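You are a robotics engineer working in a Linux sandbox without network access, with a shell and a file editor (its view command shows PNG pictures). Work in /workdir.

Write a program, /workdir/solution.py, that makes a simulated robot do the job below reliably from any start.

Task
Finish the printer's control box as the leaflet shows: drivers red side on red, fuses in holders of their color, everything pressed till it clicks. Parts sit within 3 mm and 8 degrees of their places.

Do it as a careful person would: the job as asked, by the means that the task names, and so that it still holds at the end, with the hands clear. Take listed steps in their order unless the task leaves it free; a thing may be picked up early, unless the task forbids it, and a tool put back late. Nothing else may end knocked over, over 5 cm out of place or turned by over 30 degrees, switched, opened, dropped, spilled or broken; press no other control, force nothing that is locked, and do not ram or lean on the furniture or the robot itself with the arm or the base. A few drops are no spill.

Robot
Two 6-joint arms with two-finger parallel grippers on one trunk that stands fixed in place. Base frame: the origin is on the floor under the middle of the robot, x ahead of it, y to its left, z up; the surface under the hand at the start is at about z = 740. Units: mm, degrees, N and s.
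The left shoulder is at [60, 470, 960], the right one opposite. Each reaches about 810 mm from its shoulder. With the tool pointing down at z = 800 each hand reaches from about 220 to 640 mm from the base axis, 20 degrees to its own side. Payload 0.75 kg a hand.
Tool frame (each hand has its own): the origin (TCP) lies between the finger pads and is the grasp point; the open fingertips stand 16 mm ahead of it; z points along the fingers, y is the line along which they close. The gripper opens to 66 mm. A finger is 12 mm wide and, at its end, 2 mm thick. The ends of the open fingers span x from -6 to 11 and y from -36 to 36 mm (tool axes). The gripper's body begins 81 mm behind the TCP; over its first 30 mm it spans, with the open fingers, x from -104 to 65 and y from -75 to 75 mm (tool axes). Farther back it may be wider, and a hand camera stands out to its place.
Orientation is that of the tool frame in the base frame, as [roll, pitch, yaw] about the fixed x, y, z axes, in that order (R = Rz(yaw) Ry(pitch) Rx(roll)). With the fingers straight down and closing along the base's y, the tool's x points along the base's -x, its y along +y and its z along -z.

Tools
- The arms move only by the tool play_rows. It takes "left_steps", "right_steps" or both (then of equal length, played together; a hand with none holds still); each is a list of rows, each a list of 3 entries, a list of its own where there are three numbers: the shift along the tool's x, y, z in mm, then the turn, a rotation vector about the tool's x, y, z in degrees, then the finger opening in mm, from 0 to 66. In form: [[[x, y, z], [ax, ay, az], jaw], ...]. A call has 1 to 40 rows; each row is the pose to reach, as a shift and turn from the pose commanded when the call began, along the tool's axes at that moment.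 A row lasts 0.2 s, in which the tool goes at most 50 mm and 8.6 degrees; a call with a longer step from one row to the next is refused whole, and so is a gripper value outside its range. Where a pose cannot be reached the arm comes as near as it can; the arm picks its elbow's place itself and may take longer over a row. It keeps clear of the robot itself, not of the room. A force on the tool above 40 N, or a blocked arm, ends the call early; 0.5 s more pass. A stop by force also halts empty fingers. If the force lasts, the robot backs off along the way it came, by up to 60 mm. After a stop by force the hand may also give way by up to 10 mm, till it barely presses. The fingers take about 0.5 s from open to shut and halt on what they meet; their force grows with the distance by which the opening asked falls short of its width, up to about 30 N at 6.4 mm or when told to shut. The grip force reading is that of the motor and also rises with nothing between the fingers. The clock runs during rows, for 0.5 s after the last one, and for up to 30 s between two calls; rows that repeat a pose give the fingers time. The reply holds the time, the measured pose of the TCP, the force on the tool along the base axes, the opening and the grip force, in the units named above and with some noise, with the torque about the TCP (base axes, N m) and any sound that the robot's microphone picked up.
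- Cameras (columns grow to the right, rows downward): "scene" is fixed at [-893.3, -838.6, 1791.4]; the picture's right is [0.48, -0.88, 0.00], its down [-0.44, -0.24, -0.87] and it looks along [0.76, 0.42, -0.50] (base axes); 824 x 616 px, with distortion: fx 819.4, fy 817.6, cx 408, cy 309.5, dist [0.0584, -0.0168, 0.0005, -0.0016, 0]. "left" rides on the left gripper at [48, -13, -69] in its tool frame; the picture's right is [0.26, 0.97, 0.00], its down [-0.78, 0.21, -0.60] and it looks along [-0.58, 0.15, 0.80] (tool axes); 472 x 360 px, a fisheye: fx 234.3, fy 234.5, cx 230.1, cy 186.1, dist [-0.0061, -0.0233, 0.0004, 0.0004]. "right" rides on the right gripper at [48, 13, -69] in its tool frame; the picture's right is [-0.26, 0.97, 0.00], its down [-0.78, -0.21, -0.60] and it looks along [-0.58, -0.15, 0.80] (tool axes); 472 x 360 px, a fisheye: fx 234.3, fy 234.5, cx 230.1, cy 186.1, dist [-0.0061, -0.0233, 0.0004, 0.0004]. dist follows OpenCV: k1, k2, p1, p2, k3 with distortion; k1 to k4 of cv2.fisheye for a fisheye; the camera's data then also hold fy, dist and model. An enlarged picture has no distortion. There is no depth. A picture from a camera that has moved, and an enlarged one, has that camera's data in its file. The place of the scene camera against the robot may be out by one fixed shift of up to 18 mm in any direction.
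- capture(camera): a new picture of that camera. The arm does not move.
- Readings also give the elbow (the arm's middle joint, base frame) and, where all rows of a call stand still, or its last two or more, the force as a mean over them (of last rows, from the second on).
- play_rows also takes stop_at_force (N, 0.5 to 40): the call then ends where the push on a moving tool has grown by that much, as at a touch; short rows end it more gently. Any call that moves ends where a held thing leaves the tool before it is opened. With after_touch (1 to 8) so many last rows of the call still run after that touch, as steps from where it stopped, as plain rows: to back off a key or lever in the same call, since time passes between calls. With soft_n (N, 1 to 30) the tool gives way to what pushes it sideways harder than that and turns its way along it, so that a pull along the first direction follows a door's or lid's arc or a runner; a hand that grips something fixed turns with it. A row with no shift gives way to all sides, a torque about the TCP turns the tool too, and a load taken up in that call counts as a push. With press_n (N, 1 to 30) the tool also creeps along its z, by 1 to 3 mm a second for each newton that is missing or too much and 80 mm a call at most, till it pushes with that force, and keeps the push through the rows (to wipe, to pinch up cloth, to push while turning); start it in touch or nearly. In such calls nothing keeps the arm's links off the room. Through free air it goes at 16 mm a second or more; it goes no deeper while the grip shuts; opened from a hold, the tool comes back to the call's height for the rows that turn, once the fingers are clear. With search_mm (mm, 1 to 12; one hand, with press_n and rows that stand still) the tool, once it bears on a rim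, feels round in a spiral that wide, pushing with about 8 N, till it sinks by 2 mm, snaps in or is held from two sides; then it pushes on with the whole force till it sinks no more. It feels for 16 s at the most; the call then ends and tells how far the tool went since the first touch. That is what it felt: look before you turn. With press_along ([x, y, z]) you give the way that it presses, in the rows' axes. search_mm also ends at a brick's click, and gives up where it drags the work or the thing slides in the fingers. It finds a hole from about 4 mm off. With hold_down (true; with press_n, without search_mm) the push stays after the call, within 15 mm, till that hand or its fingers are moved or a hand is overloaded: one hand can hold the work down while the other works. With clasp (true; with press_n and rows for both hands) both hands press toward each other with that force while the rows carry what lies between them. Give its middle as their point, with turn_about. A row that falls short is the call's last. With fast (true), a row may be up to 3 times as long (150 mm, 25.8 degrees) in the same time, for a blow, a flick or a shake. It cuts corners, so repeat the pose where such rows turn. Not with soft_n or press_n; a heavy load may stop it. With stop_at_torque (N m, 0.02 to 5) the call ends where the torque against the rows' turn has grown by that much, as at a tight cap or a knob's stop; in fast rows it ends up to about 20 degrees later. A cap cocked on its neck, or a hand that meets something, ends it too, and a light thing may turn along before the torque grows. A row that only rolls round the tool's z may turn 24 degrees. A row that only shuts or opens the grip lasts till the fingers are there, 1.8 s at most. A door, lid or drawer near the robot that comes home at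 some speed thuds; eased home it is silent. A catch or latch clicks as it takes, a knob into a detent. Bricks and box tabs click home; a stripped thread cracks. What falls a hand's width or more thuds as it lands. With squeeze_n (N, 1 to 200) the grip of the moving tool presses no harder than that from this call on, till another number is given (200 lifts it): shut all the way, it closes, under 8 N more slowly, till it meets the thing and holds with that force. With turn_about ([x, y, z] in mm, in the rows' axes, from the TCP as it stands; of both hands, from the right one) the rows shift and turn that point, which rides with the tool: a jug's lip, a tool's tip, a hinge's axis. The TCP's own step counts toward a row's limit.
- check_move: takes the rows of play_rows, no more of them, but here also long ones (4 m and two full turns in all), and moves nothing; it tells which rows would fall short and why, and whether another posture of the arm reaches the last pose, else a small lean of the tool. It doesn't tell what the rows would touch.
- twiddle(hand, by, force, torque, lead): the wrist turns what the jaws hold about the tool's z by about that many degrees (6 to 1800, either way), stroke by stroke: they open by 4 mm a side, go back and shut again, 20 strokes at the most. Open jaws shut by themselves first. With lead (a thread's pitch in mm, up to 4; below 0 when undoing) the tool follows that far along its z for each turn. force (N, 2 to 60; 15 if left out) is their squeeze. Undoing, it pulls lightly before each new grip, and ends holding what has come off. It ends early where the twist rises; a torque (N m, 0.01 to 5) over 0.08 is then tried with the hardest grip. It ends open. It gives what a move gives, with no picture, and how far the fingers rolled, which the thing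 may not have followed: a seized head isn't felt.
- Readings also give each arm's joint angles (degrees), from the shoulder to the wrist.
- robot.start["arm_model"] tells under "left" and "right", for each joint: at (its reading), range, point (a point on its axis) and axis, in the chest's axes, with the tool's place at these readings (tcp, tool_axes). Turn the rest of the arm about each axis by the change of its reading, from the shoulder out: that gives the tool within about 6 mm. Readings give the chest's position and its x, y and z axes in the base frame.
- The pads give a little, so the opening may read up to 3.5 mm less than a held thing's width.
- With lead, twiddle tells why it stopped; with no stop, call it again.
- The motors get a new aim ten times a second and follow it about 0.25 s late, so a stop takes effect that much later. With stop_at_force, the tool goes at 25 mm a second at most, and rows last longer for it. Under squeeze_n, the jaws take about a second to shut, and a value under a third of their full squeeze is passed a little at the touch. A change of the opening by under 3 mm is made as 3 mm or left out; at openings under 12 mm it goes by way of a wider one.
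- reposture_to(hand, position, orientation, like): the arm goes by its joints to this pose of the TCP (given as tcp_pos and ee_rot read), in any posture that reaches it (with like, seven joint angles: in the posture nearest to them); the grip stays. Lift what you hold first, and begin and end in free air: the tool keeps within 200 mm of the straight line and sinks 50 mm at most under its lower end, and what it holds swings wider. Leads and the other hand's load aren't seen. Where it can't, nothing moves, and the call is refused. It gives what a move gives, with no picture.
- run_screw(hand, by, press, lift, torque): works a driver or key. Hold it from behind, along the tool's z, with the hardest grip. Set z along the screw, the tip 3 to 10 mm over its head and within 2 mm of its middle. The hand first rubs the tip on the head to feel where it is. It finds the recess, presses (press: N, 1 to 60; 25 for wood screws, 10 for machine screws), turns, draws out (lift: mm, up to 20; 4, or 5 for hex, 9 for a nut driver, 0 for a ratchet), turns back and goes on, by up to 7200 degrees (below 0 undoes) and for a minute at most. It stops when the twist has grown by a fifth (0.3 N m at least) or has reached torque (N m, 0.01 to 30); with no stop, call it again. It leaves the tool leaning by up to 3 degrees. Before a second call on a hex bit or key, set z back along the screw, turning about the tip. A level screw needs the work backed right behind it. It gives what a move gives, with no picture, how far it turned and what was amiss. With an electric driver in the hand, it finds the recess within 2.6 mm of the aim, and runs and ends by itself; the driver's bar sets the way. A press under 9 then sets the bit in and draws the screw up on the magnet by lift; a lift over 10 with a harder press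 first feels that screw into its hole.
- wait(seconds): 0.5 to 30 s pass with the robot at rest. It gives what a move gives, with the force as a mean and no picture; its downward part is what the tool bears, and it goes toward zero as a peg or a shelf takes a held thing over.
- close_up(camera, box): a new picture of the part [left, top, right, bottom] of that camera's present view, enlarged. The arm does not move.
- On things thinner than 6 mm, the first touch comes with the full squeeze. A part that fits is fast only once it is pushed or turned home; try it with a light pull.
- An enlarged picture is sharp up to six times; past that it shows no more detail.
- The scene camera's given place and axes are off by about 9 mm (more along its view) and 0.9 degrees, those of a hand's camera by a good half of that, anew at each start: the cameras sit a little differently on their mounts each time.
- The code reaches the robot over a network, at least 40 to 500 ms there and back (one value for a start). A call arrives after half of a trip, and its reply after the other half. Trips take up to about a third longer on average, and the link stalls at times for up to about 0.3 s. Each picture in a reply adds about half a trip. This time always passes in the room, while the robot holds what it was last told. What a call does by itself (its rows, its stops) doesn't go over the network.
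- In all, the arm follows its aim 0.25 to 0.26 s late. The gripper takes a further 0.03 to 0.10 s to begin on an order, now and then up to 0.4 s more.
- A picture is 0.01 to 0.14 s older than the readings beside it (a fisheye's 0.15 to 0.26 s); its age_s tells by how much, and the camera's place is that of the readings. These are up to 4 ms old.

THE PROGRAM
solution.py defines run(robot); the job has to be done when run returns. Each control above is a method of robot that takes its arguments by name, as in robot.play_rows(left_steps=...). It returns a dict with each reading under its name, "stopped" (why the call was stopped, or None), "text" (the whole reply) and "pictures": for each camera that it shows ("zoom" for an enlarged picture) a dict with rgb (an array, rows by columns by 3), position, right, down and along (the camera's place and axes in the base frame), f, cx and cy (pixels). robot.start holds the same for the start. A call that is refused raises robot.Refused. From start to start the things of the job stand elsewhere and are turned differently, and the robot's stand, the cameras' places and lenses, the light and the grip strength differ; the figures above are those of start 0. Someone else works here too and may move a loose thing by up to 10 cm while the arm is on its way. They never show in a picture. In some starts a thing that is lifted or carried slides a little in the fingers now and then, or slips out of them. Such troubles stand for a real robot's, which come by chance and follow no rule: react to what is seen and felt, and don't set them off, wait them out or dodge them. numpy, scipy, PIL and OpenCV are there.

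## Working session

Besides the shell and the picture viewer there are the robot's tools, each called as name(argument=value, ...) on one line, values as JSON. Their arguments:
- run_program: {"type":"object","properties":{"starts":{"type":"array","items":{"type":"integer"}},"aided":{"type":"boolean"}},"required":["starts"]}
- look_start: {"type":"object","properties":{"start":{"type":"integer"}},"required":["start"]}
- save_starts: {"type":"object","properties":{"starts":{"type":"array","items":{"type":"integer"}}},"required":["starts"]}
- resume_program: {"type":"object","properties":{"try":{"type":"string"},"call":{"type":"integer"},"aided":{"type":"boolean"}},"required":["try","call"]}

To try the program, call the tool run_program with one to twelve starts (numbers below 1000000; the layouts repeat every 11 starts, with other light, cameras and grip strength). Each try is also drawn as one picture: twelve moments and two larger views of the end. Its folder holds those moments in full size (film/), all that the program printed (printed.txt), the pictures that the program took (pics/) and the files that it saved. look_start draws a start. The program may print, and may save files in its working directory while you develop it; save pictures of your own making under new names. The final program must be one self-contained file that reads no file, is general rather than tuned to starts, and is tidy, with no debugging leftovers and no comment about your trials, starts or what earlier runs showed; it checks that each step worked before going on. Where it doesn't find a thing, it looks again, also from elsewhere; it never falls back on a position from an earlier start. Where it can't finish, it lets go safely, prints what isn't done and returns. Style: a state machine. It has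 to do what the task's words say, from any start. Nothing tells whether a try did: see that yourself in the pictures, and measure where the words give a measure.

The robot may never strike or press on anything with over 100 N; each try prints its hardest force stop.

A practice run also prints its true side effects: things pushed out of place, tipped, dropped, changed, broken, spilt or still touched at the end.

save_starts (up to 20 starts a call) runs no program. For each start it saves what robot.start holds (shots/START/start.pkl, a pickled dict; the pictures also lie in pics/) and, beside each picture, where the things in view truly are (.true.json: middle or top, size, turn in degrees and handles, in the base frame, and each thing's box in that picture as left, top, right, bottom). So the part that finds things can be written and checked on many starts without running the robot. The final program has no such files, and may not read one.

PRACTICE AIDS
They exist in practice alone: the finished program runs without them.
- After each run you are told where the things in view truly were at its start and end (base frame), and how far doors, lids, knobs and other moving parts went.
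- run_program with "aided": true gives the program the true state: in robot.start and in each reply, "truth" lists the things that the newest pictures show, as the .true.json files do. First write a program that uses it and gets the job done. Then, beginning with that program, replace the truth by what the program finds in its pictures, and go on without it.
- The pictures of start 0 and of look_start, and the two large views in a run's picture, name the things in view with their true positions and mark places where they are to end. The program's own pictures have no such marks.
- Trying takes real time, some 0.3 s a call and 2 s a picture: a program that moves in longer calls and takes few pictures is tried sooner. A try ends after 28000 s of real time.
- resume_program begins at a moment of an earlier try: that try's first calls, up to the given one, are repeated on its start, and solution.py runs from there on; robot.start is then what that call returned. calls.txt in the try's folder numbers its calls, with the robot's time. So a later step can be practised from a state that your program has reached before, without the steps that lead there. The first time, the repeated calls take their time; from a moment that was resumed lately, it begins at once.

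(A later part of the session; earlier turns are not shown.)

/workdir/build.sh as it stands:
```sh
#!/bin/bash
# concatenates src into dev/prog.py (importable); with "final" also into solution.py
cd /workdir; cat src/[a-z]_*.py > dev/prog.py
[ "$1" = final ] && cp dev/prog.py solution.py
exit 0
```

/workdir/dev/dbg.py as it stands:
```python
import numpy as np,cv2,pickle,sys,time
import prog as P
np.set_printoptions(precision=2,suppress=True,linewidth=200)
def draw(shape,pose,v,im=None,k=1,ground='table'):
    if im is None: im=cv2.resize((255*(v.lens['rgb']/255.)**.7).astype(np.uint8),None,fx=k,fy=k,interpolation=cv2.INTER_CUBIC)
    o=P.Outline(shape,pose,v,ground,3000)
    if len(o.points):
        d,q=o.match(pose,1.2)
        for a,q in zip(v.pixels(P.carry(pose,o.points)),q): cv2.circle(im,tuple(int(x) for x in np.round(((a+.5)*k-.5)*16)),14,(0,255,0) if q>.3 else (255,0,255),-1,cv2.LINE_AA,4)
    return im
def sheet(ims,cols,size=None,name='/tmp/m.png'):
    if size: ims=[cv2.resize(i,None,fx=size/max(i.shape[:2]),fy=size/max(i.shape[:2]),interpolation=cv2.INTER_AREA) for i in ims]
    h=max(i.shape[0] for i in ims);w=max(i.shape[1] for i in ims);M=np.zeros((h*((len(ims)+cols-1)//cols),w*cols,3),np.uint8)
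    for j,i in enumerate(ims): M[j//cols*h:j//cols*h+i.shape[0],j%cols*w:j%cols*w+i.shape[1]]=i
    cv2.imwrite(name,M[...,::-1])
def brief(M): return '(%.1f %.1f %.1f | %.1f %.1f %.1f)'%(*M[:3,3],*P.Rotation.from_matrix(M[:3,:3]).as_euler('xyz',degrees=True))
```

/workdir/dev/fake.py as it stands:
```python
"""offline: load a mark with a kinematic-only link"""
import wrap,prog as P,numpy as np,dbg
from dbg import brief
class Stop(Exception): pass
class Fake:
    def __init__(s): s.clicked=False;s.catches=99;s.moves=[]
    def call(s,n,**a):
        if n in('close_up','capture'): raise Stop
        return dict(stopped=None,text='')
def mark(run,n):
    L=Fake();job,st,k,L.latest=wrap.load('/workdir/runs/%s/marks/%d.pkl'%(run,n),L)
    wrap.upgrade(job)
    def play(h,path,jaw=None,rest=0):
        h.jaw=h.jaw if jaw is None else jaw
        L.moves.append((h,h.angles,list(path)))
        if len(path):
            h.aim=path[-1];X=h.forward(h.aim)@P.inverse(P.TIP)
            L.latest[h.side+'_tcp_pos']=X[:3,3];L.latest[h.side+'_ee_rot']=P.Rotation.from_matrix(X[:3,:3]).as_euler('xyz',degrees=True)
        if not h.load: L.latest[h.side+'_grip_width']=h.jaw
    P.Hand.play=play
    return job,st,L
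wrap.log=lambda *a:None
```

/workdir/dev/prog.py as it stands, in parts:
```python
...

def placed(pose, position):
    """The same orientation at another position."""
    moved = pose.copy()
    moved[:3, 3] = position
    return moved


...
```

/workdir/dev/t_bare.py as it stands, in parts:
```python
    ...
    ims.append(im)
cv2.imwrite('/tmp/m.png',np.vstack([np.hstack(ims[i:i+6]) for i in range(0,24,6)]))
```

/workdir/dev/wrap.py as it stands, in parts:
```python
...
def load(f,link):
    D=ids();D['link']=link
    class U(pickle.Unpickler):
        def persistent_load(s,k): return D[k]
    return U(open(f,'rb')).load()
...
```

run_program(starts=[131,132,133,134,135,136,137,138,139,140,141,142], aided=false)

```text
start 131: the program ran to its end; ended at 1028 s after 425 calls; force stops 0; side effects: none; picture: runs/050_start131/film.png
truly, at the start (base frame, mm): control box middle [631.0, -68.0, 784.0], turned 17.0 degrees; stepper driver middle [329.0, -42.0, 747.0], turned -98.0 degrees; stepper driver middle [325.0, -95.0, 747.0], turned -15.0 degrees; stepper driver middle [483.0, 88.0, 747.0], turned 104.0 degrees; stepper driver middle [533.0, 131.0, 747.0], turned 84.0 degrees; red fuse middle [510.0, 172.0, 743.0], turned -149.0 degrees; yellow fuse middle [419.0, 162.0, 743.0], turned -81.0 degrees; box cover middle [540.0, -425.0, 768.0], turned -154.0 degrees; menu knob middle [496.0, -257.0, 749.0], turned -147.0 degrees; fuse rack middle [647.0, 105.0, 746.0], turned -90.0 degrees
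truly, at the end (base frame, mm): control box middle [435.0, -220.0, 784.0], turned 14.0 degrees; yellow fuse middle [497.0, -182.0, 798.0], turned -166.0 degrees; box cover middle [435.0, -220.0, 808.0], turned 14.0 degrees; menu knob middle [500.0, -236.0, 828.0], turned -66.0 degrees
The control box is finished.

start 132: the program ran to its end; ended at 1161 s after 460 calls; force stops 0; side effects: none; picture: runs/050_start132/film.png
truly, at the start (base frame, mm): control box middle [620.0, -102.0, 784.0], turned 90.0 degrees; stepper driver middle [300.0, 68.0, 747.0], turned -118.0 degrees; stepper driver middle [480.0, 91.0, 747.0], turned 145.0 degrees; stepper driver middle [496.0, -108.0, 747.0], turned 156.0 degrees; stepper driver middle [422.0, -118.0, 747.0], turned -45.0 degrees; red fuse middle [593.0, 170.0, 743.0], turned -141.0 degrees; yellow fuse middle [495.0, 133.0, 743.0], turned -180.0 degrees; box cover middle [550.0, -367.0, 768.0], turned 28.0 degrees; menu knob middle [428.0, -229.0, 749.0], turned -43.0 degrees
truly, at the end (base frame, mm): control box middle [345.0, -214.0, 784.0], turned 85.0 degrees; stepper driver middle [320.0, -247.0, 800.0], turned 85.0 degrees; stepper driver middle [318.0, -275.0, 800.0], turned 85.0 degrees; yellow fuse middle [329.0, -143.0, 798.0], turned 85.0 degrees; box cover middle [345.0, -214.0, 808.0], turned 85.0 degrees; menu knob middle [381.0, -157.0, 828.0], turned -39.0 degrees
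offer: the box is not where it was
The control box is finished.

start 133: the program ran to its end; ended at 1235 s after 496 calls; force stops 0; side effects: none; picture: runs/050_start133/film.png
truly, at the start (base frame, mm): control box middle [394.0, -30.0, 784.0], turned 90.0 degrees; stepper driver middle [464.0, 196.0, 747.0], turned -76.0 degrees; stepper driver middle [473.0, 131.0, 747.0], turned 112.0 degrees; stepper driver middle [674.0, 122.0, 747.0], turned 80.0 degrees; stepper driver middle [533.0, -23.0, 747.0], turned -67.0 degrees; red fuse middle [533.0, -72.0, 743.0], turned -3.0 degrees; yellow fuse middle [295.0, 82.0, 743.0], turned -165.0 degrees; box cover middle [557.0, -237.0, 768.0], turned -174.0 degrees; menu knob middle [536.0, 97.0, 749.0], turned 33.0 degrees; fuse rack middle [647.0, 205.0, 746.0], turned -90.0 degrees
truly, at the end (base frame, mm): control box middle [327.0, -109.0, 784.0], turned 91.0 degrees; box cover middle [327.0, -109.0, 808.0], turned 91.0 degrees; menu knob middle [357.0, -48.0, 828.0], turned -159.0 degrees
The control box is finished.

start 134: the program ran to its end; ended at 1347 s after 498 calls; force stops 0; side effects: none; picture: runs/050_start134/film.png
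truly, at the start (base frame, mm): control box middle [547.0, 0.0, 784.0], turned -90.0 degrees; stepper driver middle [581.0, -128.0, 747.0], turned 20.0 degrees; stepper driver middle [310.0, 141.0, 747.0], turned -142.0 degrees; stepper driver middle [361.0, 56.0, 747.0], turned -167.0 degrees; stepper driver middle [622.0, 125.0, 747.0], turned 121.0 degrees; red fuse middle [613.0, 270.0, 743.0], turned -52.0 degrees; yellow fuse middle [478.0, 201.0, 743.0], turned 172.0 degrees; box cover middle [546.0, -393.0, 768.0], turned -96.0 degrees; menu knob middle [345.0, 0.0, 749.0], turned 99.0 degrees
truly, at the end (base frame, mm): control box middle [425.0, -162.0, 784.0], turned -101.0 degrees; yellow fuse middle [432.0, -234.0, 798.0], turned -101.0 degrees; box cover middle [425.0, -162.0, 808.0], turned -101.0 degrees; menu knob middle [383.0, -215.0, 828.0], turned 81.0 degrees
pick: the driver is not where it was
hand_over: the yellow fuse can't be handed over as it is held
hand_over: the yellow fuse can't be handed over as it is held
The control box is finished.

start 135: the program ran to its end; ended at 1256 s after 514 calls; force stops 0; side effects: none; picture: runs/050_start135/film.png
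truly, at the start (base frame, mm): control box middle [531.0, -99.0, 784.0], turned 75.0 degrees; stepper driver middle [401.0, 172.0, 747.0], turned -53.0 degrees; stepper driver middle [379.0, -76.0, 747.0], turned -139.0 degrees; stepper driver middle [336.0, 53.0, 747.0], turned 111.0 degrees; stepper driver middle [417.0, 50.0, 747.0], turned 153.0 degrees; red fuse middle [580.0, -232.0, 743.0], turned 111.0 degrees; yellow fuse middle [421.0, 105.0, 743.0], turned 110.0 degrees; box cover middle [530.0, -371.0, 768.0], turned -25.0 degrees; menu knob middle [371.0, -156.0, 749.0], turned 95.0 degrees; fuse rack middle [647.0, 105.0, 746.0], turned -90.0 degrees
truly, at the end (base frame, mm): control box middle [371.0, -143.0, 784.0], turned 76.0 degrees; yellow fuse middle [366.0, -71.0, 798.0], turned -105.0 degrees; box cover middle [371.0, -143.0, 808.0], turned 76.0 degrees; menu knob middle [415.0, -92.0, 828.0], turned 80.0 degrees
The control box is finished.

start 136: the program ran to its end; ended at 1125 s after 498 calls; force stops 0; side effects: none; picture: runs/050_start136/film.png
truly, at the start (base frame, mm): control box middle [555.0, -6.0, 784.0], turned -7.0 degrees; stepper driver middle [585.0, 391.0, 747.0], turned 8.0 degrees; stepper driver middle [470.0, 272.0, 747.0], turned 56.0 degrees; stepper driver middle [392.0, 126.0, 747.0], turned -59.0 degrees; stepper driver middle [453.0, 121.0, 747.0], turned 126.0 degrees; red fuse middle [492.0, 318.0, 743.0], turned -119.0 degrees; yellow fuse middle [581.0, 220.0, 743.0], turned 45.0 degrees; box cover middle [553.0, -211.0, 768.0], turned -102.0 degrees; menu knob middle [408.0, -91.0, 749.0], turned 123.0 degrees
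truly, at the end (base frame, mm): control box middle [388.0, -151.0, 784.0], turned -5.0 degrees; yellow fuse middle [458.0, -135.0, 798.0], turned 173.0 degrees; box cover middle [388.0, -151.0, 808.0], turned -6.0 degrees; menu knob middle [444.0, -187.0, 828.0], turned 122.0 degrees
The control box is finished.

start 137: the program ran to its end; ended at 1218 s after 457 calls; force stops 0; side effects: none; picture: runs/050_start137/film.png
truly, at the start (base frame, mm): control box middle [477.0, 75.0, 784.0], turned -99.0 degrees; stepper driver middle [628.0, 420.0, 747.0], turned 148.0 degrees; stepper driver middle [587.0, 378.0, 747.0], turned 83.0 degrees; stepper driver middle [388.0, 380.0, 747.0], turned -20.0 degrees; stepper driver middle [612.0, 127.0, 747.0], turned 103.0 degrees; red fuse middle [631.0, 56.0, 743.0], turned 109.0 degrees; yellow fuse middle [616.0, 258.0, 743.0], turned -94.0 degrees; box cover middle [525.0, -168.0, 768.0], turned -77.0 degrees; menu knob middle [280.0, -39.0, 749.0], turned -115.0 degrees
truly, at the end (base frame, mm): control box middle [395.0, -153.0, 784.0], turned -100.0 degrees; stepper driver middle [418.0, -149.0, 800.0], turned -98.0 degrees; stepper driver middle [423.0, -122.0, 800.0], turned -99.0 degrees; stepper driver middle [427.0, -94.0, 800.0], turned -98.0 degrees; stepper driver middle [414.0, -177.0, 800.0], turned -101.0 degrees; red fuse middle [649.0, 27.0, 743.0], turned 156.0 degrees; yellow fuse middle [406.0, -224.0, 798.0], turned 82.0 degrees; box cover middle [549.0, -270.0, 768.0], turned -117.0 degrees; menu knob middle [280.0, -39.0, 749.0], turned -115.0 degrees; fuse rack middle [653.0, 306.0, 746.0], turned -83.0 degrees
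pick: the left hand closed to 0.0 mm, not 18.4 mm
pick: the red fuse can't be gripped as it lies
plan: the red fuse can't be got at
plan: the red fuse can't be got at
plan: the red fuse can't be got at
plan: the red fuse can't be got at
plan: the red fuse can't be got at
plan: the red fuse can't be got at
plan: the red fuse can't be got at
plan: the red fuse can't be got at
plan: the red fuse can't be got at
plan: the red fuse can't be got at
plan: the red fuse can't be got at
plan: the red fuse can't be got at
plan: the red fuse can't be got at
plan: the red fuse can't be got at
plan: the red fuse can't be got at
Not fitted: red fuse, cover, knob.

start 138: the program ran to its end; ended at 1123 s after 455 calls; force stops 0; side effects: none; picture: runs/050_start138/film.png
truly, at the start (base frame, mm): control box middle [391.0, -71.0, 784.0], turned -35.0 degrees; stepper driver middle [512.0, 93.0, 747.0], turned 105.0 degrees; stepper driver middle [464.0, 201.0, 747.0], turned 63.0 degrees; stepper driver middle [551.0, 108.0, 747.0], turned -177.0 degrees; stepper driver middle [554.0, 177.0, 747.0], turned -151.0 degrees; red fuse middle [562.0, 30.0, 743.0], turned -40.0 degrees; yellow fuse middle [465.0, 77.0, 743.0], turned -103.0 degrees; box cover middle [647.0, -108.0, 768.0], turned 99.0 degrees; menu knob middle [448.0, -246.0, 749.0], turned 59.0 degrees; fuse rack middle [647.0, 205.0, 746.0], turned -90.0 degrees
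truly, at the end (base frame, mm): control box middle [391.0, -72.0, 784.0], turned -35.0 degrees; stepper driver middle [398.0, -50.0, 800.0], turned -35.0 degrees; stepper driver middle [421.0, -66.0, 800.0], turned -36.0 degrees; red fuse middle [442.0, -81.0, 798.0], turned 145.0 degrees; yellow fuse middle [460.0, -94.0, 798.0], turned 143.0 degrees; box cover middle [391.0, -72.0, 808.0], turned -35.0 degrees; menu knob middle [422.0, -132.0, 828.0], turned 94.0 degrees
The control box is finished.

start 139: the program ran to its end; ended at 1511 s after 601 calls; force stops 0; side effects: none; picture: runs/050_start139/film.png
truly, at the start (base frame, mm): control box middle [596.0, 125.0, 784.0], turned 160.0 degrees; stepper driver middle [524.0, -8.0, 747.0], turned -109.0 degrees; stepper driver middle [401.0, 171.0, 747.0], turned -122.0 degrees; stepper driver middle [524.0, 338.0, 747.0], turned 165.0 degrees; stepper driver middle [627.0, 328.0, 747.0], turned -164.0 degrees; red fuse middle [670.0, 422.0, 743.0], turned 114.0 degrees; yellow fuse middle [564.0, 290.0, 743.0], turned -96.0 degrees; box cover middle [599.0, -141.0, 768.0], turned 4.0 degrees; menu knob middle [472.0, -72.0, 749.0], turned 0.0 degrees; fuse rack middle [697.0, 305.0, 746.0], turned -90.0 degrees
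truly, at the end (base frame, mm): control box middle [452.0, 222.0, 784.0], turned 158.0 degrees; box cover middle [452.0, 222.0, 808.0], turned 158.0 degrees; menu knob middle [408.0, 273.0, 828.0], turned 12.0 degrees
The control box is finished.

start 140: the program ran to its end; ended at 1301 s after 555 calls; force stops 0; side effects: none; picture: runs/050_start140/film.png
truly, at the start (base frame, mm): control box middle [538.0, 22.0, 784.0], turned 7.0 degrees; stepper driver middle [444.0, 215.0, 747.0], turned 54.0 degrees; stepper driver middle [531.0, 206.0, 747.0], turned 87.0 degrees; stepper driver middle [344.0, 87.0, 747.0], turned -130.0 degrees; stepper driver middle [544.0, 155.0, 747.0], turned -30.0 degrees; red fuse middle [637.0, 197.0, 743.0], turned -52.0 degrees; yellow fuse middle [493.0, 140.0, 743.0], turned 21.0 degrees; box cover middle [510.0, -222.0, 768.0], turned -103.0 degrees; menu knob middle [326.0, -43.0, 749.0], turned -67.0 degrees; fuse rack middle [647.0, 305.0, 746.0], turned -90.0 degrees
truly, at the end (base frame, mm): control box middle [385.0, -148.0, 784.0], turned 3.0 degrees; yellow fuse middle [452.0, -122.0, 798.0], turned -179.0 degrees; box cover middle [385.0, -148.0, 808.0], turned 3.0 degrees; menu knob middle [447.0, -175.0, 828.0], turned -53.0 degrees; fuse rack middle [647.0, 305.0, 746.0], turned -90.0 degrees
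offer: the right hand stopped: stopped in row 27 (right hand): the held thing left the tool; the commanded pose is now the measured one
The control box is finished.

start 141: the program ran to its end; ended at 1090 s after 466 calls; force stops 0; side effects: none; picture: runs/050_start141/film.png
truly, at the start (base frame, mm): control box middle [568.0, -65.0, 784.0], turned -53.0 degrees; stepper driver middle [554.0, 107.0, 747.0], turned -141.0 degrees; stepper driver middle [312.0, 98.0, 747.0], turned -93.0 degrees; stepper driver middle [538.0, 211.0, 747.0], turned 18.0 degrees; stepper driver middle [615.0, 234.0, 747.0], turned -65.0 degrees; red fuse middle [426.0, 42.0, 743.0], turned 123.0 degrees; yellow fuse middle [479.0, 143.0, 743.0], turned -136.0 degrees; box cover middle [581.0, -317.0, 768.0], turned -106.0 degrees; menu knob middle [403.0, -240.0, 749.0], turned 122.0 degrees; fuse rack middle [647.0, 155.0, 746.0], turned -90.0 degrees
truly, at the end (base frame, mm): control box middle [393.0, -91.0, 784.0], turned -53.0 degrees; stepper driver middle [389.0, -50.0, 800.0], turned -53.0 degrees; stepper driver middle [372.0, -27.0, 800.0], turned -52.0 degrees; stepper driver middle [406.0, -72.0, 800.0], turned -53.0 degrees; yellow fuse middle [452.0, -133.0, 798.0], turned 126.0 degrees; box cover middle [393.0, -91.0, 808.0], turned -53.0 degrees; menu knob middle [405.0, -157.0, 828.0], turned 95.0 degrees
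pick: the driver is not where it was
The control box is finished.

start 142: the program ran to its end; ended at 1354 s after 484 calls; force stops 0; side effects: none; picture: runs/050_start142/film.png
truly, at the start (base frame, mm): control box middle [631.0, -68.0, 784.0], turned 17.0 degrees; stepper driver middle [329.0, -42.0, 747.0], turned -98.0 degrees; stepper driver middle [325.0, -94.0, 747.0], turned -15.0 degrees; stepper driver middle [483.0, 88.0, 747.0], turned 104.0 degrees; stepper driver middle [533.0, 132.0, 747.0], turned 84.0 degrees; red fuse middle [510.0, 172.0, 743.0], turned -149.0 degrees; yellow fuse middle [419.0, 162.0, 743.0], turned -81.0 degrees; box cover middle [540.0, -425.0, 768.0], turned -154.0 degrees; menu knob middle [496.0, -257.0, 749.0], turned -147.0 degrees; fuse rack middle [647.0, 105.0, 746.0], turned -90.0 degrees
truly, at the end (base frame, mm): control box middle [441.0, -214.0, 784.0], turned 14.0 degrees; stepper driver middle [456.0, -187.0, 800.0], turned 13.0 degrees; red fuse middle [481.0, -181.0, 798.0], turned -169.0 degrees; yellow fuse middle [503.0, -176.0, 798.0], turned -169.0 degrees; box cover middle [441.0, -214.0, 808.0], turned 14.0 degrees; menu knob middle [507.0, -229.0, 828.0], turned -141.0 degrees
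pick: the driver is not where it was
The control box is finished.
```

```bash
cd /workdir; cmp solution.py solution_050.py; ls runs/050_start137 runs/050_start137/film; ls runs/050_start137/pics | wc -l; wc -l runs/050_start137/calls.txt; sed -n 1,3p runs/050_start137/calls.txt | cut -c1-250
```

```text
runs/050_start137:
calls.txt
film
film.png
pics
printed.txt
solution.py

runs/050_start137/film:
00_0s.png
01_41s.png
02_87s.png
03_131s.png
04_195s.png
05_279s.png
06_391s.png
07_557s.png
08_769s.png
09_900s.png
10_1051s.png
11_1218s.png
350
457 runs/050_start137/calls.txt
1 1.0 s reposture_to
2 2.1 s reposture_to
3 6.3 s play_rows
```

View /workdir/runs/050_start137/film.png

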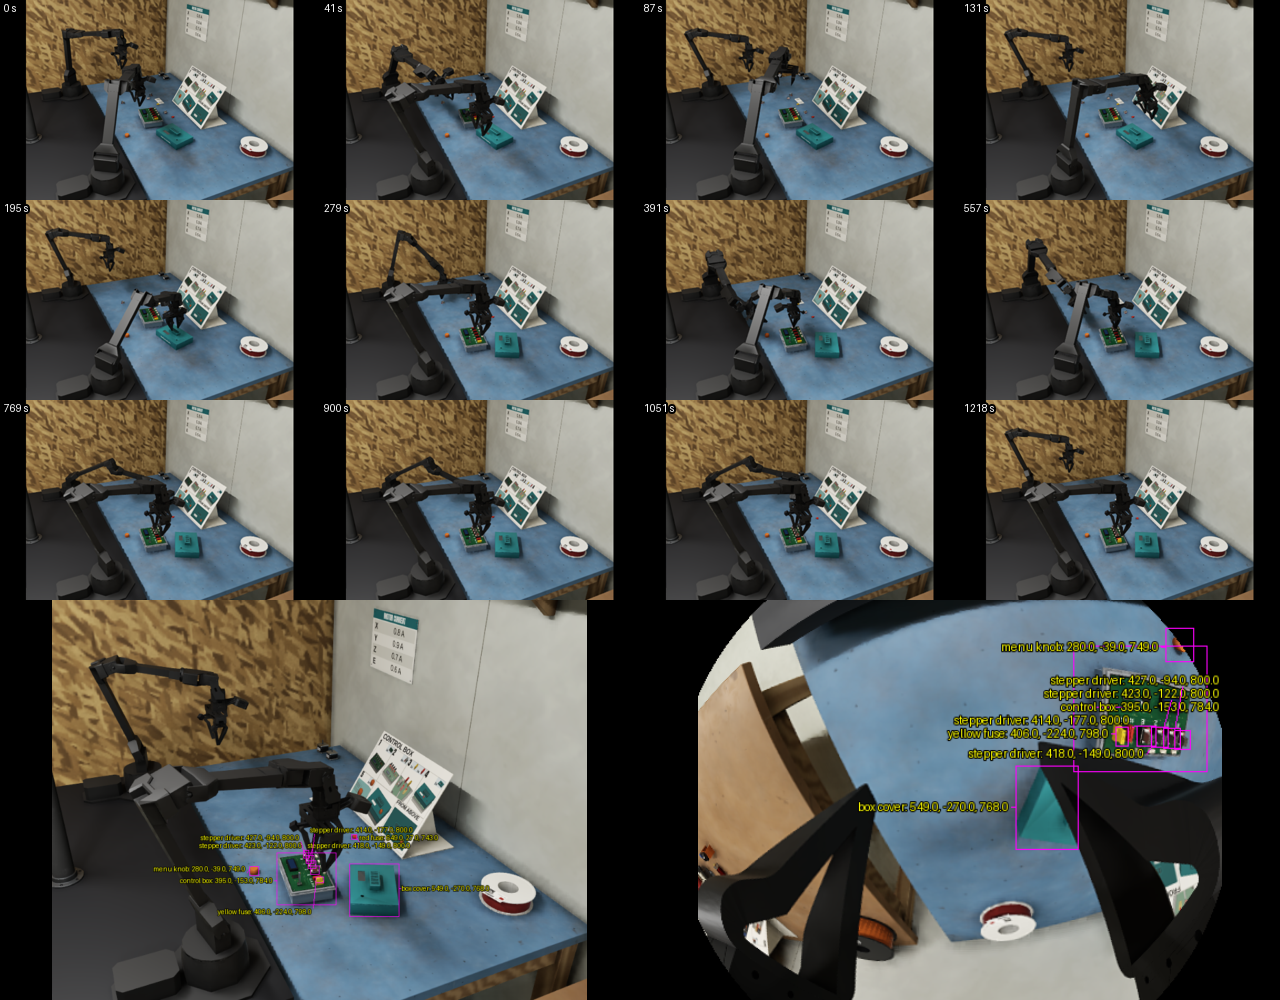

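```bash
cd /workdir/runs/050_start137; sed -n 335,457p calls.txt | awk '{printf "%s:%s:%s  ", $1,$2,$4} END{print ""}'; ls pics | tail -120 | grep png | tr '\n' ' '; cat ../../dev/mk.sh; cat ../../dev/wrap.py
```

```text
335:919.1:wait  336:921.3:play_rows  337:925.7:play_rows  338:926.1:close_up  339:928.1:capture  340:930.3:wait  341:932.4:wait  342:938.2:play_rows  343:938.6:capture  344:939.8:close_up  345:943.7:wait  346:946.3:play_rows  347:946.7:capture  348:947.8:close_up  349:951.5:wait  350:953.7:play_rows  351:954.1:capture  352:955.1:close_up  353:958.8:wait  354:962.1:play_rows  355:962.5:capture  356:963.6:close_up  357:967.2:wait  358:970.3:play_rows  359:970.8:capture  360:972.0:close_up  361:975.6:wait  362:977.5:play_rows  363:978.0:capture  364:979.2:close_up  365:982.7:wait  366:985.1:play_rows  367:985.5:capture  368:986.7:close_up  369:990.2:wait  370:992.4:play_rows  371:992.9:capture  372:994.0:close_up  373:997.8:wait  374:1000.1:play_rows  375:1000.6:capture  376:1001.9:close_up  377:1005.5:wait  378:1008.2:play_rows  379:1008.7:capture  380:1009.8:close_up  381:1013.5:wait  382:1015.9:play_rows  383:1016.4:capture  384:1017.5:close_up  385:1021.3:wait  386:1023.7:play_rows  387:1024.2:capture  388:1025.2:close_up  389:1028.9:wait  390:1031.1:play_rows  391:1031.5:capture  392:1032.6:close_up  393:1036.2:wait  394:1038.5:play_rows  395:1039.0:capture  396:1040.2:close_up  397:1044.0:wait  398:1050.7:play_rows  399:1051.2:close_up  400:1052.4:capture  401:1056.3:play_rows  402:1059.5:play_rows  403:1061.7:play_rows  404:1063.2:play_rows  405:1064.8:play_rows  406:1066.9:play_rows  407:1069.3:play_rows  408:1069.8:close_up  409:1080.2:play_rows  410:1084.5:play_rows  411:1089.9:play_rows  412:1090.4:close_up  413:1094.2:play_rows  414:1097.4:play_rows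  415:1100.6:play_rows  416:1102.8:play_rows  417:1104.9:play_rows  418:1107.1:play_rows  419:1109.6:play_rows  420:1110.0:close_up  421:1117.9:play_rows  422:1122.1:play_rows  423:1127.9:play_rows  424:1128.4:close_up  425:1133.1:play_rows  426:1133.5:close_up  427:1134.2:close_up  428:1141.5:play_rows  429:1144.8:play_rows  430:1147.9:play_rows  431:1151.1:play_rows  432:1151.5:close_up  433:1152.2:close_up  434:1159.7:play_rows  435:1162.9:play_rows  436:1163.4:close_up  437:1164.0:close_up  438:1170.4:play_rows  439:1170.8:close_up  440:1171.4:close_up  441:1178.3:play_rows  442:1180.1:play_rows  443:1181.8:play_rows  444:1183.6:play_rows  445:1185.3:play_rows  446:1186.9:play_rows  447:1187.3:close_up  448:1188.0:close_up  449:1194.2:play_rows  450:1196.0:play_rows  451:1197.5:play_rows  452:1199.7:play_rows  453:1202.2:play_rows  454:1202.7:close_up  455:1203.3:close_up  456:1212.9:play_rows  457:1217.3:play_rows  
349_zoom.png 353_zoom.png 355_zoom.png 356_zoom.png 360_zoom.png 361_zoom.png 363_zoom.png 364_zoom.png 371_zoom.png 372_zoom.png 375_zoom.png 376_left.png 389_zoom.png 390_left.png 394_left.png 395_zoom.png 398_left.png 399_zoom.png 403_left.png 404_zoom.png 407_left.png 408_zoom.png 411_left.png 412_zoom.png 415_left.png 416_zoom.png 419_left.png 420_zoom.png 423_left.png 424_zoom.png 428_left.png 429_zoom.png 432_left.png 433_zoom.png 436_left.png 437_zoom.png 440_left.png 441_zoom.png 444_left.png 445_zoom.png 448_left.png 449_zoom.png 453_zoom.png 454_left.png 462_zoom.png 466_zoom.png 475_zoom.png 479_zoom.png 481_zoom.png 482_zoom.png 487_zoom.png 488_zoom.png 491_zoom.png 492_zoom.png 495_zoom.png 496_zoom.png 503_zoom.png 504_zoom.png 510_zoom.png 511_zoom.png #!/bin/bash
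# dev/mk.sh "<args of wrap.run>" : builds and writes a dev solution.py
cd /workdir; ./build.sh; (cd dev; python3 -c "import prog") || exit 1
printf "import sys; sys.path.insert(0,'/workdir/dev')\nimport wrap\ndef run(robot): wrap.run(robot,$1)\n" > solution.py
"""dev wrapper: logs, overlays, pickles for resume"""
import sys,os,pickle,time,io,json,traceback
import numpy as np,cv2
import prog as P, dbg
from dbg import brief
np.set_printoptions(precision=1,suppress=True,linewidth=200)
N=[0];CALLS=[0];J=[None];LOG=[]
def log(*a):
    s=' '.join(map(str,a));LOG.append(s);open('log.txt','a').write(s+'\n')
def name(sh):
    for k,v in list(vars(P).items())+[('FUSE'+c[0],s) for c,s in P.FUSES.items()]:
        if v is sh: return k
    return 'BOX+' if sh.radius>100 else 'fingers'
def save(sh,pose,views,score,tag,ground='table'):
    N[0]+=1;os.makedirs('ov',exist_ok=True)
    ims=[dbg.draw(sh,pose,v,ground=ground) for v in views]
    for i,im in enumerate(ims):
        cv2.putText(im,'%d %s %s %.2f'%(N[0],tag,name(sh),score),(4,24),0,.7,(255,255,0),2)
        cv2.imwrite('ov/%03d%s.jpg'%(N[0],'ab'[i] if len(ims)>1 else ''),im[...,::-1],[1,92])
    log('   #%d c%d %s %s %.2f %s'%(N[0],CALLS[0],tag,name(sh),score,brief(pose)))
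_r=P.recognise
def recognise(sh,v,*a,**k):
    X,s=_r(sh,v,*a,**k);f=sys._getframe(1);save(sh,X,[v],s,(f.f_back.f_back if f.f_back.f_code.co_name=='g' else f.f_back).f_code.co_name[:12]);return X,s
P.recognise=recognise
_b=P.best_fit
def best_fit(sh,p,g,views,*a,**k):
    X,s=_b(sh,p,g,views,*a,**k);save(sh,X,views,s,'fit','any');return X,s
P.best_fit=best_fit
def record(fn):
    f=getattr(P,fn)
    def g(*a,**k):
        r=f(*a,**k);os.makedirs('rec',exist_ok=True);I={id(v):k for k,v in ids().items()}
        class K(pickle.Pickler):
            def persistent_id(s,o): return I.get(id(o))
            def reducer_override(s,o): return (P.View,(o.lens,o.camera,o.screens)) if isinstance(o,P.View) else NotImplemented
        K(open('rec/%03d.pkl'%N[0],'wb')).dump((fn,sys._getframe(1).f_code.co_name,a,k,r));return r
    setattr(P,fn,g)
record('follow');record('best_fit')
_c=P.Link.call
def call(self,n,**a):
    CALLS[0]+=1;t=time.time();r=_c(self,n,**a);T[n]=T.get(n,0)+time.time()-t
    truth(r)
    if r.get('heard'): log('   c%d heard'%CALLS[0],r['heard'])
    if r.get('stopped'): log('   c%d stopped'%CALLS[0],r['stopped'])
    if 'out of reach' in r['text']: i=r['text'].index('out of reach');log('   c%d'%CALLS[0],r['text'][max(0,i-80):i+160])
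    return r
T={}
P.Link.call=call
def trace(cls,n,fmt):
    f=getattr(cls,n)
    def g(self,*a,**k):
        t=time.time()
        try: r=f(self,*a,**k)
        except P.Trouble: log('  ',n,'failed',fmt(self,a,None));raise
        log('  ',n,fmt(self,a,r));return r
    g.__name__=n;setattr(cls,n,g)
def F(h): return np.array(h.link.latest[h.side+'_wrist_force'])
trace(P.Hand,'line_up',lambda h,a,r:'c%d %s miss %s'%(CALLS[0],h.side,P.gap(a[0],h.pose)))
trace(P.Hand,'glide',lambda h,a,r:'miss %s dq %s'%(P.gap(a[0],h.pose)[:3],(10*(h.angles-h.joints(a[0]))).round().astype(int)))
trace(P.Job,'close_on',lambda j,a,r:'c%d %s miss %s w %.1f F %s'%(CALLS[0],a[0].hand.side,P.gap(a[1],a[0].hand.pose),a[0].hand.width,F(a[0].hand))+' op %.0f'%a[0].opening)
trace(P.Job,'measure_seating',lambda j,a,r:'c%d %s F %s hold %s'%(CALLS[0],r,F(j.planner.fitter),brief(j.planner.fitter.hold)))
trace(P.Hand,'push',lambda h,a,r:'%s %s z %.1f F %s'%(a[1],a[2] if len(a)>2 else '',h.pose[2,3],F(h)))
trace(P.Job,'measure_hold',lambda j,a,r:'%s w %.1f'%(brief(a[0].hold),a[0].width))
_ca=P.calibrate_arms
def ca(h,s):
    r=_ca(h,s);len(s)>=8 and log('   calib',r[1],brief(r[0]),h[0].error[:6],h[1].error[:6]);return r
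P.calibrate_arms=ca
def ids():
    d={k:v for k,v in vars(P).items() if isinstance(v,(P.Kind,P.Shape))}
    d.update({'FK'+k:v for k,v in P.FUSE_KINDS.items()});d.update({'FS'+k:v for k,v in P.FUSES.items()});return d
def dump(job,state):
    I={id(v):k for k,v in ids().items()};I[id(job.link)]='link'
    class K(pickle.Pickler):
        def persistent_id(s,o): return I.get(id(o))
    os.makedirs('marks',exist_ok=True);K(open('marks/%d.pkl'%CALLS[0],'wb')).dump((job,state.__name__,N[0],{k:v for k,v in job.link.latest.items() if k not in('pictures','truth')}))
def load(f,link):
    D=ids();D['link']=link
    class U(pickle.Unpickler):
        def persistent_load(s,k): return D[k]
    return U(open(f,'rb')).load()
TRUTH={}
def truth(r):
    for d in r.get('truth') or ():
        if any(k in d['name'] for k in('driver','fuse','knob','cover','control')):
            c=np.array(d['centre']);k=(d['name'],*np.round(c/2))
            if k not in TRUTH and TRUTH.get('on'): log('   TRUE',d['name'],c,'yaw',d['yaw'],'tilt',d['tilt'])
            TRUTH[k]=1
def inject(steps,seed):
    rng=np.random.default_rng(seed);A=P.Job.align;R=P.Job.release;seen=[];popped=set()
    def align(j):
        n=len(j.bench.fitted);f=j.planner.fitter
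        if steps.count(n)>seen.count(n):
            seen.append(n);k=f.load.kind;off=rng.normal(0,rng.choice([1,3,10]),2);z=rng.uniform(k.entry+2,k.entry+(14 if rng.random()<.6 else 40))
            if f.load.shape.large: off=off.clip(-4,4);z=max(z,25)
            f.line_up(P.shift(*off,z)@j.bench.box.pose@j.seat@P.inverse(f.hold),-P.UP,9,1);log('   INJECT drop',k.name,off,'z %.0f'%z);TRUTH['on']=1
            t,f.load=f.load,None;f.grip(f.width+12);f.draw(30*P.UP);f.load=t;f.grip(0)
        TRUTH['on']=0
        return A(j)
    def release(j):
        n=len(j.bench.fitted);f=j.planner.fitter
        if -n in steps and n and n not in popped:
            popped.add(n);part=f.load;log('   INJECT pop');TRUTH['on']=1;f.draw(5*P.UP,force=3);f.relax();part.pose=j.bench.box.pose@j.seat;j.bench.add(part);j.let_go(f);j.bench.fit(part);return j.choose
        if -n-10 in steps and n+10 not in popped:
            popped.add(n+10);part=f.load;log('   INJECT pull out');TRUTH['on']=1;f.draw(40*P.UP,force=10);j.slide=None;j.set_down();j.bench.fit(part);return j.choose
        return R(j)
    P.Job.align=align;P.Job.release=release
def upgrade(job):
    job.__dict__.setdefault('standing',False);job.__dict__.setdefault('firm',[])
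    if not getattr(job.link,'catches',0): job.link.catches=len(job.bench.fitted)
    B=job.bench;job.__dict__.setdefault('discord',0*P.UP);B.__dict__.setdefault('depth',725)
    if 'fitted' not in B.__dict__: B.fitted=P.STEPS[:8-len(B.steps)];B.steps=P.STEPS[8-len(B.steps):]
    if B.box: B.box.shape=B.assembly()
def run(robot,only=None,drops=None,mark=None,limit=1500,stop=None,state=None):
    t0=time.time()
    if isinstance(mark,list): mark=min(mark,key=lambda m:abs(load(m,None)[3]['time_s']-robot.start['time_s']))
    if mark and robot.start['time_s']>0:
        link=P.Link(robot);job,st,N[0],link.latest=load(mark,link);CALLS[0]=int(os.path.basename(mark)[:-4]);state=getattr(job,state or st)
        upgrade(job)
    else: job=P.Job(robot);state=job.wake
    J[0]=job
    if only and not mark: job.bench.steps=[P.STEPS[i] for i in only]
    if drops:
        seed=int(robot.start['pictures']['scene']['rgb'].sum());inject(drops[seed%len(drops)],seed)
    try:
      while state and CALLS[0]<limit and not(stop and stop(job,state)):
        dump(job,state);log('%s c%d t%.0f real%.0f'%(state.__name__.upper(),CALLS[0],job.link.latest['time_s'],time.time()-t0))
        out=sys.stdout;sys.stdout=b=io.StringIO();was=state
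        try: state=job.advance(state)
        finally: sys.stdout=out
        if b.getvalue(): log('!!',b.getvalue().strip());print('c%d'%CALLS[0],b.getvalue().strip())
        if was.__name__=='plan' and state and state.__name__=='pick':
            g=job.grasp;log('   plan',g.hand.side,g.use,g.thing.kind.name,brief(g.pose),'tilt %.0f'%np.degrees(np.arccos(-g.pose[2,2].clip(-1,1))),'skew %.0f'%P.length(P.gap(g.thing.pose,g.pose@g.hold)[3:]),'w',g.grip.width,g.opening,'slide',job.slide)
      if state: dump(job,state)
    except Exception: log(traceback.format_exc());print(traceback.format_exc()[-600:])
    log('END c%d real %.0f'%(CALLS[0],time.time()-t0),{k:round(v) for k,v in T.items()});print('end c%d left %d catches %d real %.0f'%(CALLS[0],len(job.bench.steps)+len(job.skipped),job.link.catches,time.time()-t0))
_lo=P.Job.look_out
def look_out(j,hand,point):
    er=cv2.erode;seen=[]
    def spy(a,k): r=er(a,k);seen.append('%.2f/%d'%(r.max(),(a>0.5).sum()));return r
    cv2.erode=spy
    try: _lo(j,hand,point)
    finally: cv2.erode=er;log('   look_out c%d'%CALLS[0],*seen)
P.Job.look_out=look_out
def stale(job,state):
    """dev test: believe the cover 90 mm off, and aim the next spot at its true edge"""
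    if state.__name__=='set_down' and not TRUTH.get('stale'):
        TRUTH['stale']=1;c=job.bench.all(P.COVER_KIND)[0];true=c.middle.copy();c.pose=P.shift(80,-45)@c.pose;S=P.Planner.spot
        def spot(p,h,k):
            P.Planner.spot=S;g=S(p,h,k);return P.placed(g,(*(true[:2]+(-85,35)),g[2,3]))
        P.Planner.spot=spot

_li=P.Job.lift
def lift(j,h):
    z=h.pose[2,3]
    try: _li(j,h)
    finally: log('   lift %.1f'%(h.pose[2,3]-z))
P.Job.lift=lift
```

```bash
cd /workdir/runs/050_start137; sed -n 300,345p calls.txt | awk '{printf "%s:%s:%s  ", $1,$2,$4} END{print ""}'; python3 - <<'E'
import cv2,numpy as np,glob,json
fs=['371_zoom','372_zoom','375_zoom','376_left','389_zoom','390_left','394_left','395_zoom']
ims=[]
for f in fs:
    im=cv2.imread(f'pics/{f}.png');j=json.load(open(f'pics/{f}.json'))
    print(f,im.shape,np.round(j['position']),np.round(j['along'],2))
    im=cv2.resize(im,(400,400 if 'zoom' in f else 305));c=np.zeros((400,400,3),np.uint8);c[:im.shape[0]]=im
    cv2.putText(c,f,(4,20),0,.6,(0,255,255),2);ims.append(c)
cv2.imwrite('/tmp/m.png',np.vstack([np.hstack(ims[:4]),np.hstack(ims[4:])]))
E
```

```text
300:815.1:close_up  301:824.0:play_rows  302:832.1:play_rows  303:837.3:play_rows  304:837.7:close_up  305:842.2:play_rows  306:842.6:close_up  307:843.2:close_up  308:851.1:play_rows  309:854.3:play_rows  310:854.7:close_up  311:855.4:close_up  312:862.6:play_rows  313:863.0:close_up  314:863.7:close_up  315:869.7:play_rows  316:871.4:play_rows  317:873.2:play_rows  318:874.8:play_rows  319:876.9:play_rows  320:879.5:play_rows  321:879.9:close_up  322:880.5:close_up  323:889.0:play_rows  324:894.2:play_rows  325:894.7:close_up  326:896.5:capture  327:899.9:play_rows  328:903.1:play_rows  329:906.2:play_rows  330:909.4:play_rows  331:911.8:play_rows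  332:913.4:play_rows  333:915.0:play_rows  334:917.1:play_rows  335:919.1:wait  336:921.3:play_rows  337:925.7:play_rows  338:926.1:close_up  339:928.1:capture  340:930.3:wait  341:932.4:wait  342:938.2:play_rows  343:938.6:capture  344:939.8:close_up  345:943.7:wait  
371_zoom (472, 472, 3) [ 350. -157.  921.] [ 0.6  -0.31 -0.74]
372_zoom (472, 472, 3) [215.  -6. 977.] [ 0.79 -0.56 -0.27]
375_zoom (472, 472, 3) [542. 139. 804.] [ 0.77 -0.58 -0.27]
376_left (360, 472, 3) [542. 139. 804.] [ 0.77 -0.58 -0.27]
389_zoom (472, 472, 3) [554. 157. 789.] [ 0.63 -0.76 -0.13]
390_left (360, 472, 3) [554. 157. 789.] [ 0.63 -0.76 -0.13]
394_left (360, 472, 3) [478.  75. 973.] [ 0.89 -0.18 -0.42]
395_zoom (472, 472, 3) [478.  75. 972.] [ 0.89 -0.18 -0.42]
```

View /tmp/m.png

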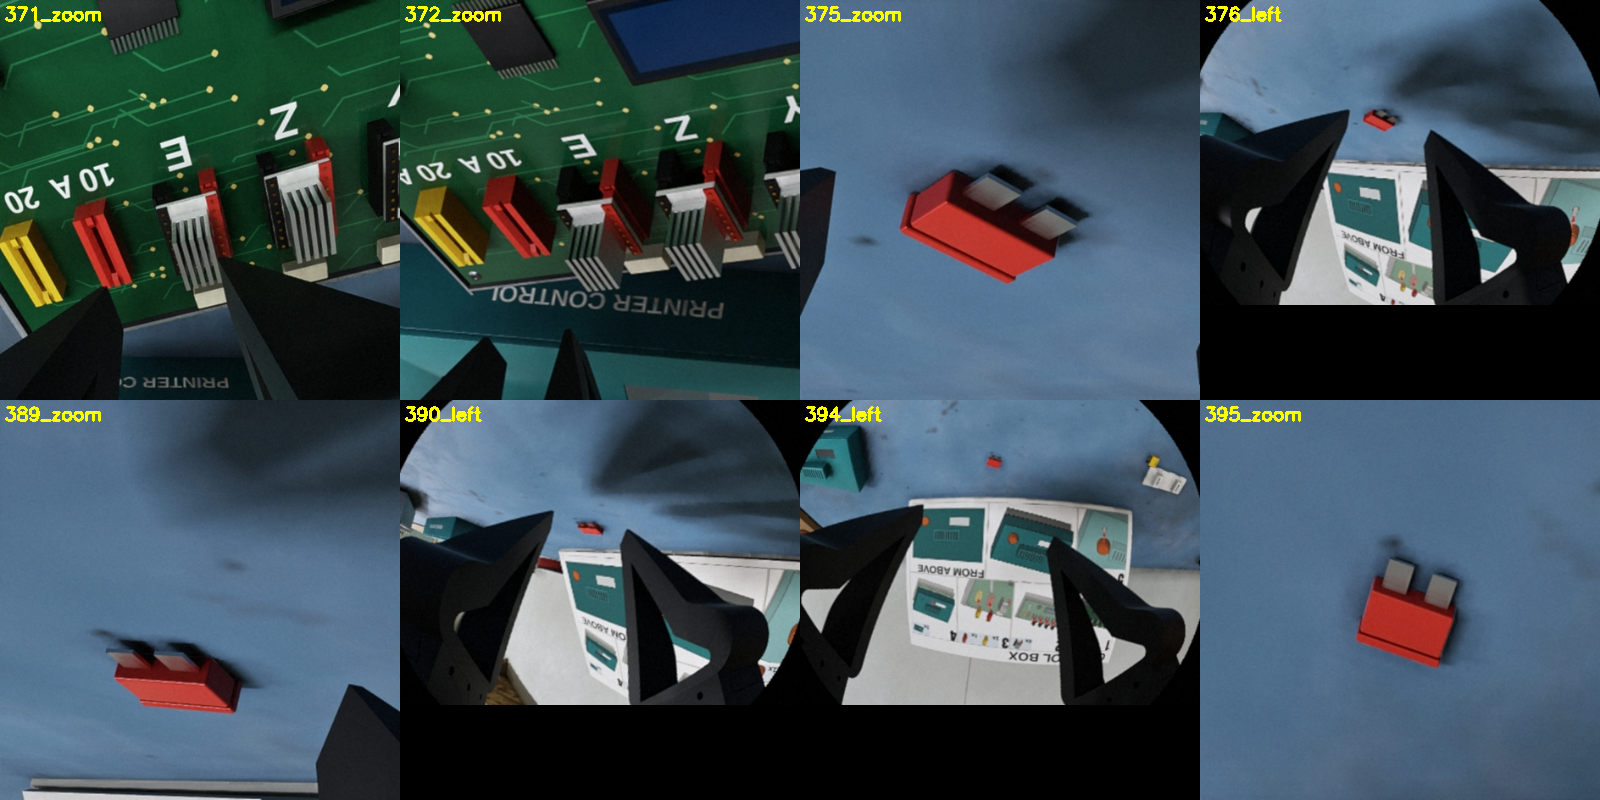

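```bash
cd /workdir/dev; cat plansim.py
```

```text
"""offline: whole job with perfect perception and kinematic arms; finds planning gaps. usage: plansim.py layouts seeds moved"""
import sys,io,pickle,time,glob,os
from fake import *
LAY=pickle.load(open('../data/layouts.pkl','rb'))
def thing(d,rng):
    n=d['name'];y=d['yaw']+rng.normal(0,1.5)
    k,R={'control box':(P.BOX_KIND,P.turn(z=y)),'box cover':(P.COVER_KIND,P.turn(z=y)),'menu knob':(P.KNOB_KIND,P.turn(z=y)),
     'stepper driver':(P.DRIVER_KIND,P.turn(z=y+180)@P.turn(y=-103.6)),'red fuse':(P.FUSE_KINDS['red'],P.turn(z=y)@P.turn(y=-88)),
     'yellow fuse':(P.FUSE_KINDS['yellow'],P.turn(z=y)@P.turn(y=-88))}.get(n,(P.RACK_KIND,P.turn(z=y)) if 'rack' in n else (None,None))
    if k is None: return None
    X=P.shift(*d['centre'][:2]+rng.normal(0,.7,2))@R@P.shift(*-k.shape.middle);X=P.shift(z=740-P.carry(X,k.shape.corners)[:,2].min())@X
    return P.Thing(k,X,k.shape)
def jolt(job,t,rng):
    for _ in range(50):
        a=rng.uniform(0,6.3);X=P.shift(*rng.uniform(30,100)*np.array([np.cos(a),np.sin(a)]))@t.pose;m=P.carry(X,t.shape.middle)
        X=P.shift(*m)@P.turn(z=rng.uniform(-25,25))@P.shift(*-m)@X
        h=P.solid_hull(t.shape,X)*(1,1,0,0)+(0,0,743,0)
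        if P.clearance(h,job.bench.scene(t)+job.bench.fixtures[1:])>12 and h[:,0].min()>215 and P.length(m[:2])<=max(P.length(t.middle[:2])+20,620): t.pose=X;return
def run(lay,seed,moved=0,verbose=False):
    rng=np.random.default_rng(seed*11+lay);r='036_start%d'%(33+(lay+seed)%11)
    n=int([l for l in open('../runs/%s/log.txt'%r) if l.startswith('PLAN')][0].split()[1][1:])
    job,st,L=mark(r,n);new=P.Job.__new__(P.Job);ref=P.Hand.play
    class R: start=L.latest
    job.grasp=job.slide=None;B=job.bench=job.planner.bench=P.Bench();job.planner.random=np.random.default_rng(seed)
    for k,v in dict(pops=0,visits=0).items(): job.__dict__.setdefault(k,v)
    for h in job.hands: h.play([h.joints(h.home)],66)
    for d in LAY[lay]:
        t=thing(d,rng)
        if t: B.things.append(t)
    ALL=list(B.things);done=[];ops=[];J=P.Job;ev=[]
    def close_on(j,g,goal):
        h=g.hand;h.play([h.joints(goal)],0);L.latest[h.side+'_grip_width']=g.grip.width-.8;ops.append(g.opening-g.grip.width) if sys._getframe(1).f_code.co_name=='hand_over' else 0
    J.close_on=close_on;J.look_out=lambda *a:None;J.lift=lambda j,h:h.draw(35*P.UP);J.measure_hold=lambda j,h:None
    def inspect(j,h,t,slack=10):
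        if sys._getframe(1).f_code.co_name=='pick' and t.kind is not P.BOX_KIND and rng.random()<moved:
            jolt(j,t,rng);ev.append('~');j.clue=t.middle;j.bench.miss(t);raise P.Trouble('moved')
    J.inspect=inspect
    def search(j):
        for t in ALL:
            if t not in B.things and t not in done and t not in [h.load for h in j.hands]: B.add(t)
        j.clue=None;return j.choose
    J.search=search;P.Hand.close_up=lambda *a,**k:None;P.follow=lambda sh,pose,*a,**k:(pose,1.)
    def align(j):
        f=j.planner.fitter;f.play([f.joints(B.box.pose@j.seat@P.inverse(f.hold))]);done.append(f.load);L.clicked=True;return j.release
    J.align=align;J.measure_seating=lambda j,p:np.zeros(6);P.Hand.settle=lambda h:None
    state=job.choose;k=0;t0=time.time();out=sys.stdout;hs=[]
    while state and k<220:
        sys.stdout=b=io.StringIO();was=state;k+=1;n0=len(L.moves)
        try: state=job.advance(state)
        finally: sys.stdout=out
        if b.getvalue() and 'moved' not in b.getvalue(): ev.append('!'+b.getvalue().strip())
        if was.__name__=='plan' and state.__name__=='pick':
            g=job.grasp;e='%s%s:%s'%(g.hand.side[0],g.use,g.thing.kind.name[:3]);ev.append(e)
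            if verbose: print(e,brief(g.pose),'tilt %.0f'%np.degrees(np.arccos(-g.pose[2,2].clip(-1,1))),'skew %.0f'%P.length(P.gap(g.thing.pose,g.pose@g.hold)[3:]),g.grip.width,job.slide)
        if was.__name__=='hand_over' and state.__name__=='offer':
            h=job.planner.helper;hs.append((job.planner.fitter.pose[2,3]-740,sum(len(m[2]) for m in L.moves[n0:] if m[0] is h)))
    left=len(B.steps)+len(job.skipped);ev=[e for i,e in enumerate(ev) if not i or e!=ev[i-1] or e[0]!='!']
    print('L%d s%d left %d moves %d t%.0f H%s'%(lay,seed,left,sum('move' in e for e in ev),time.time()-t0,(np.r_[np.mean(hs,0),min(ops),np.mean(ops)].round().astype(int)) if hs else ''),' '.join(e for e in ev if 'pass' not in e and 'fit' not in e)[:330],flush=True)
    return job
if __name__=='__main__':
    for lay in eval(sys.argv[1]):
        for s in eval(sys.argv[2]): run(lay,s,float(sys.argv[3]),len(sys.argv)>4)
```

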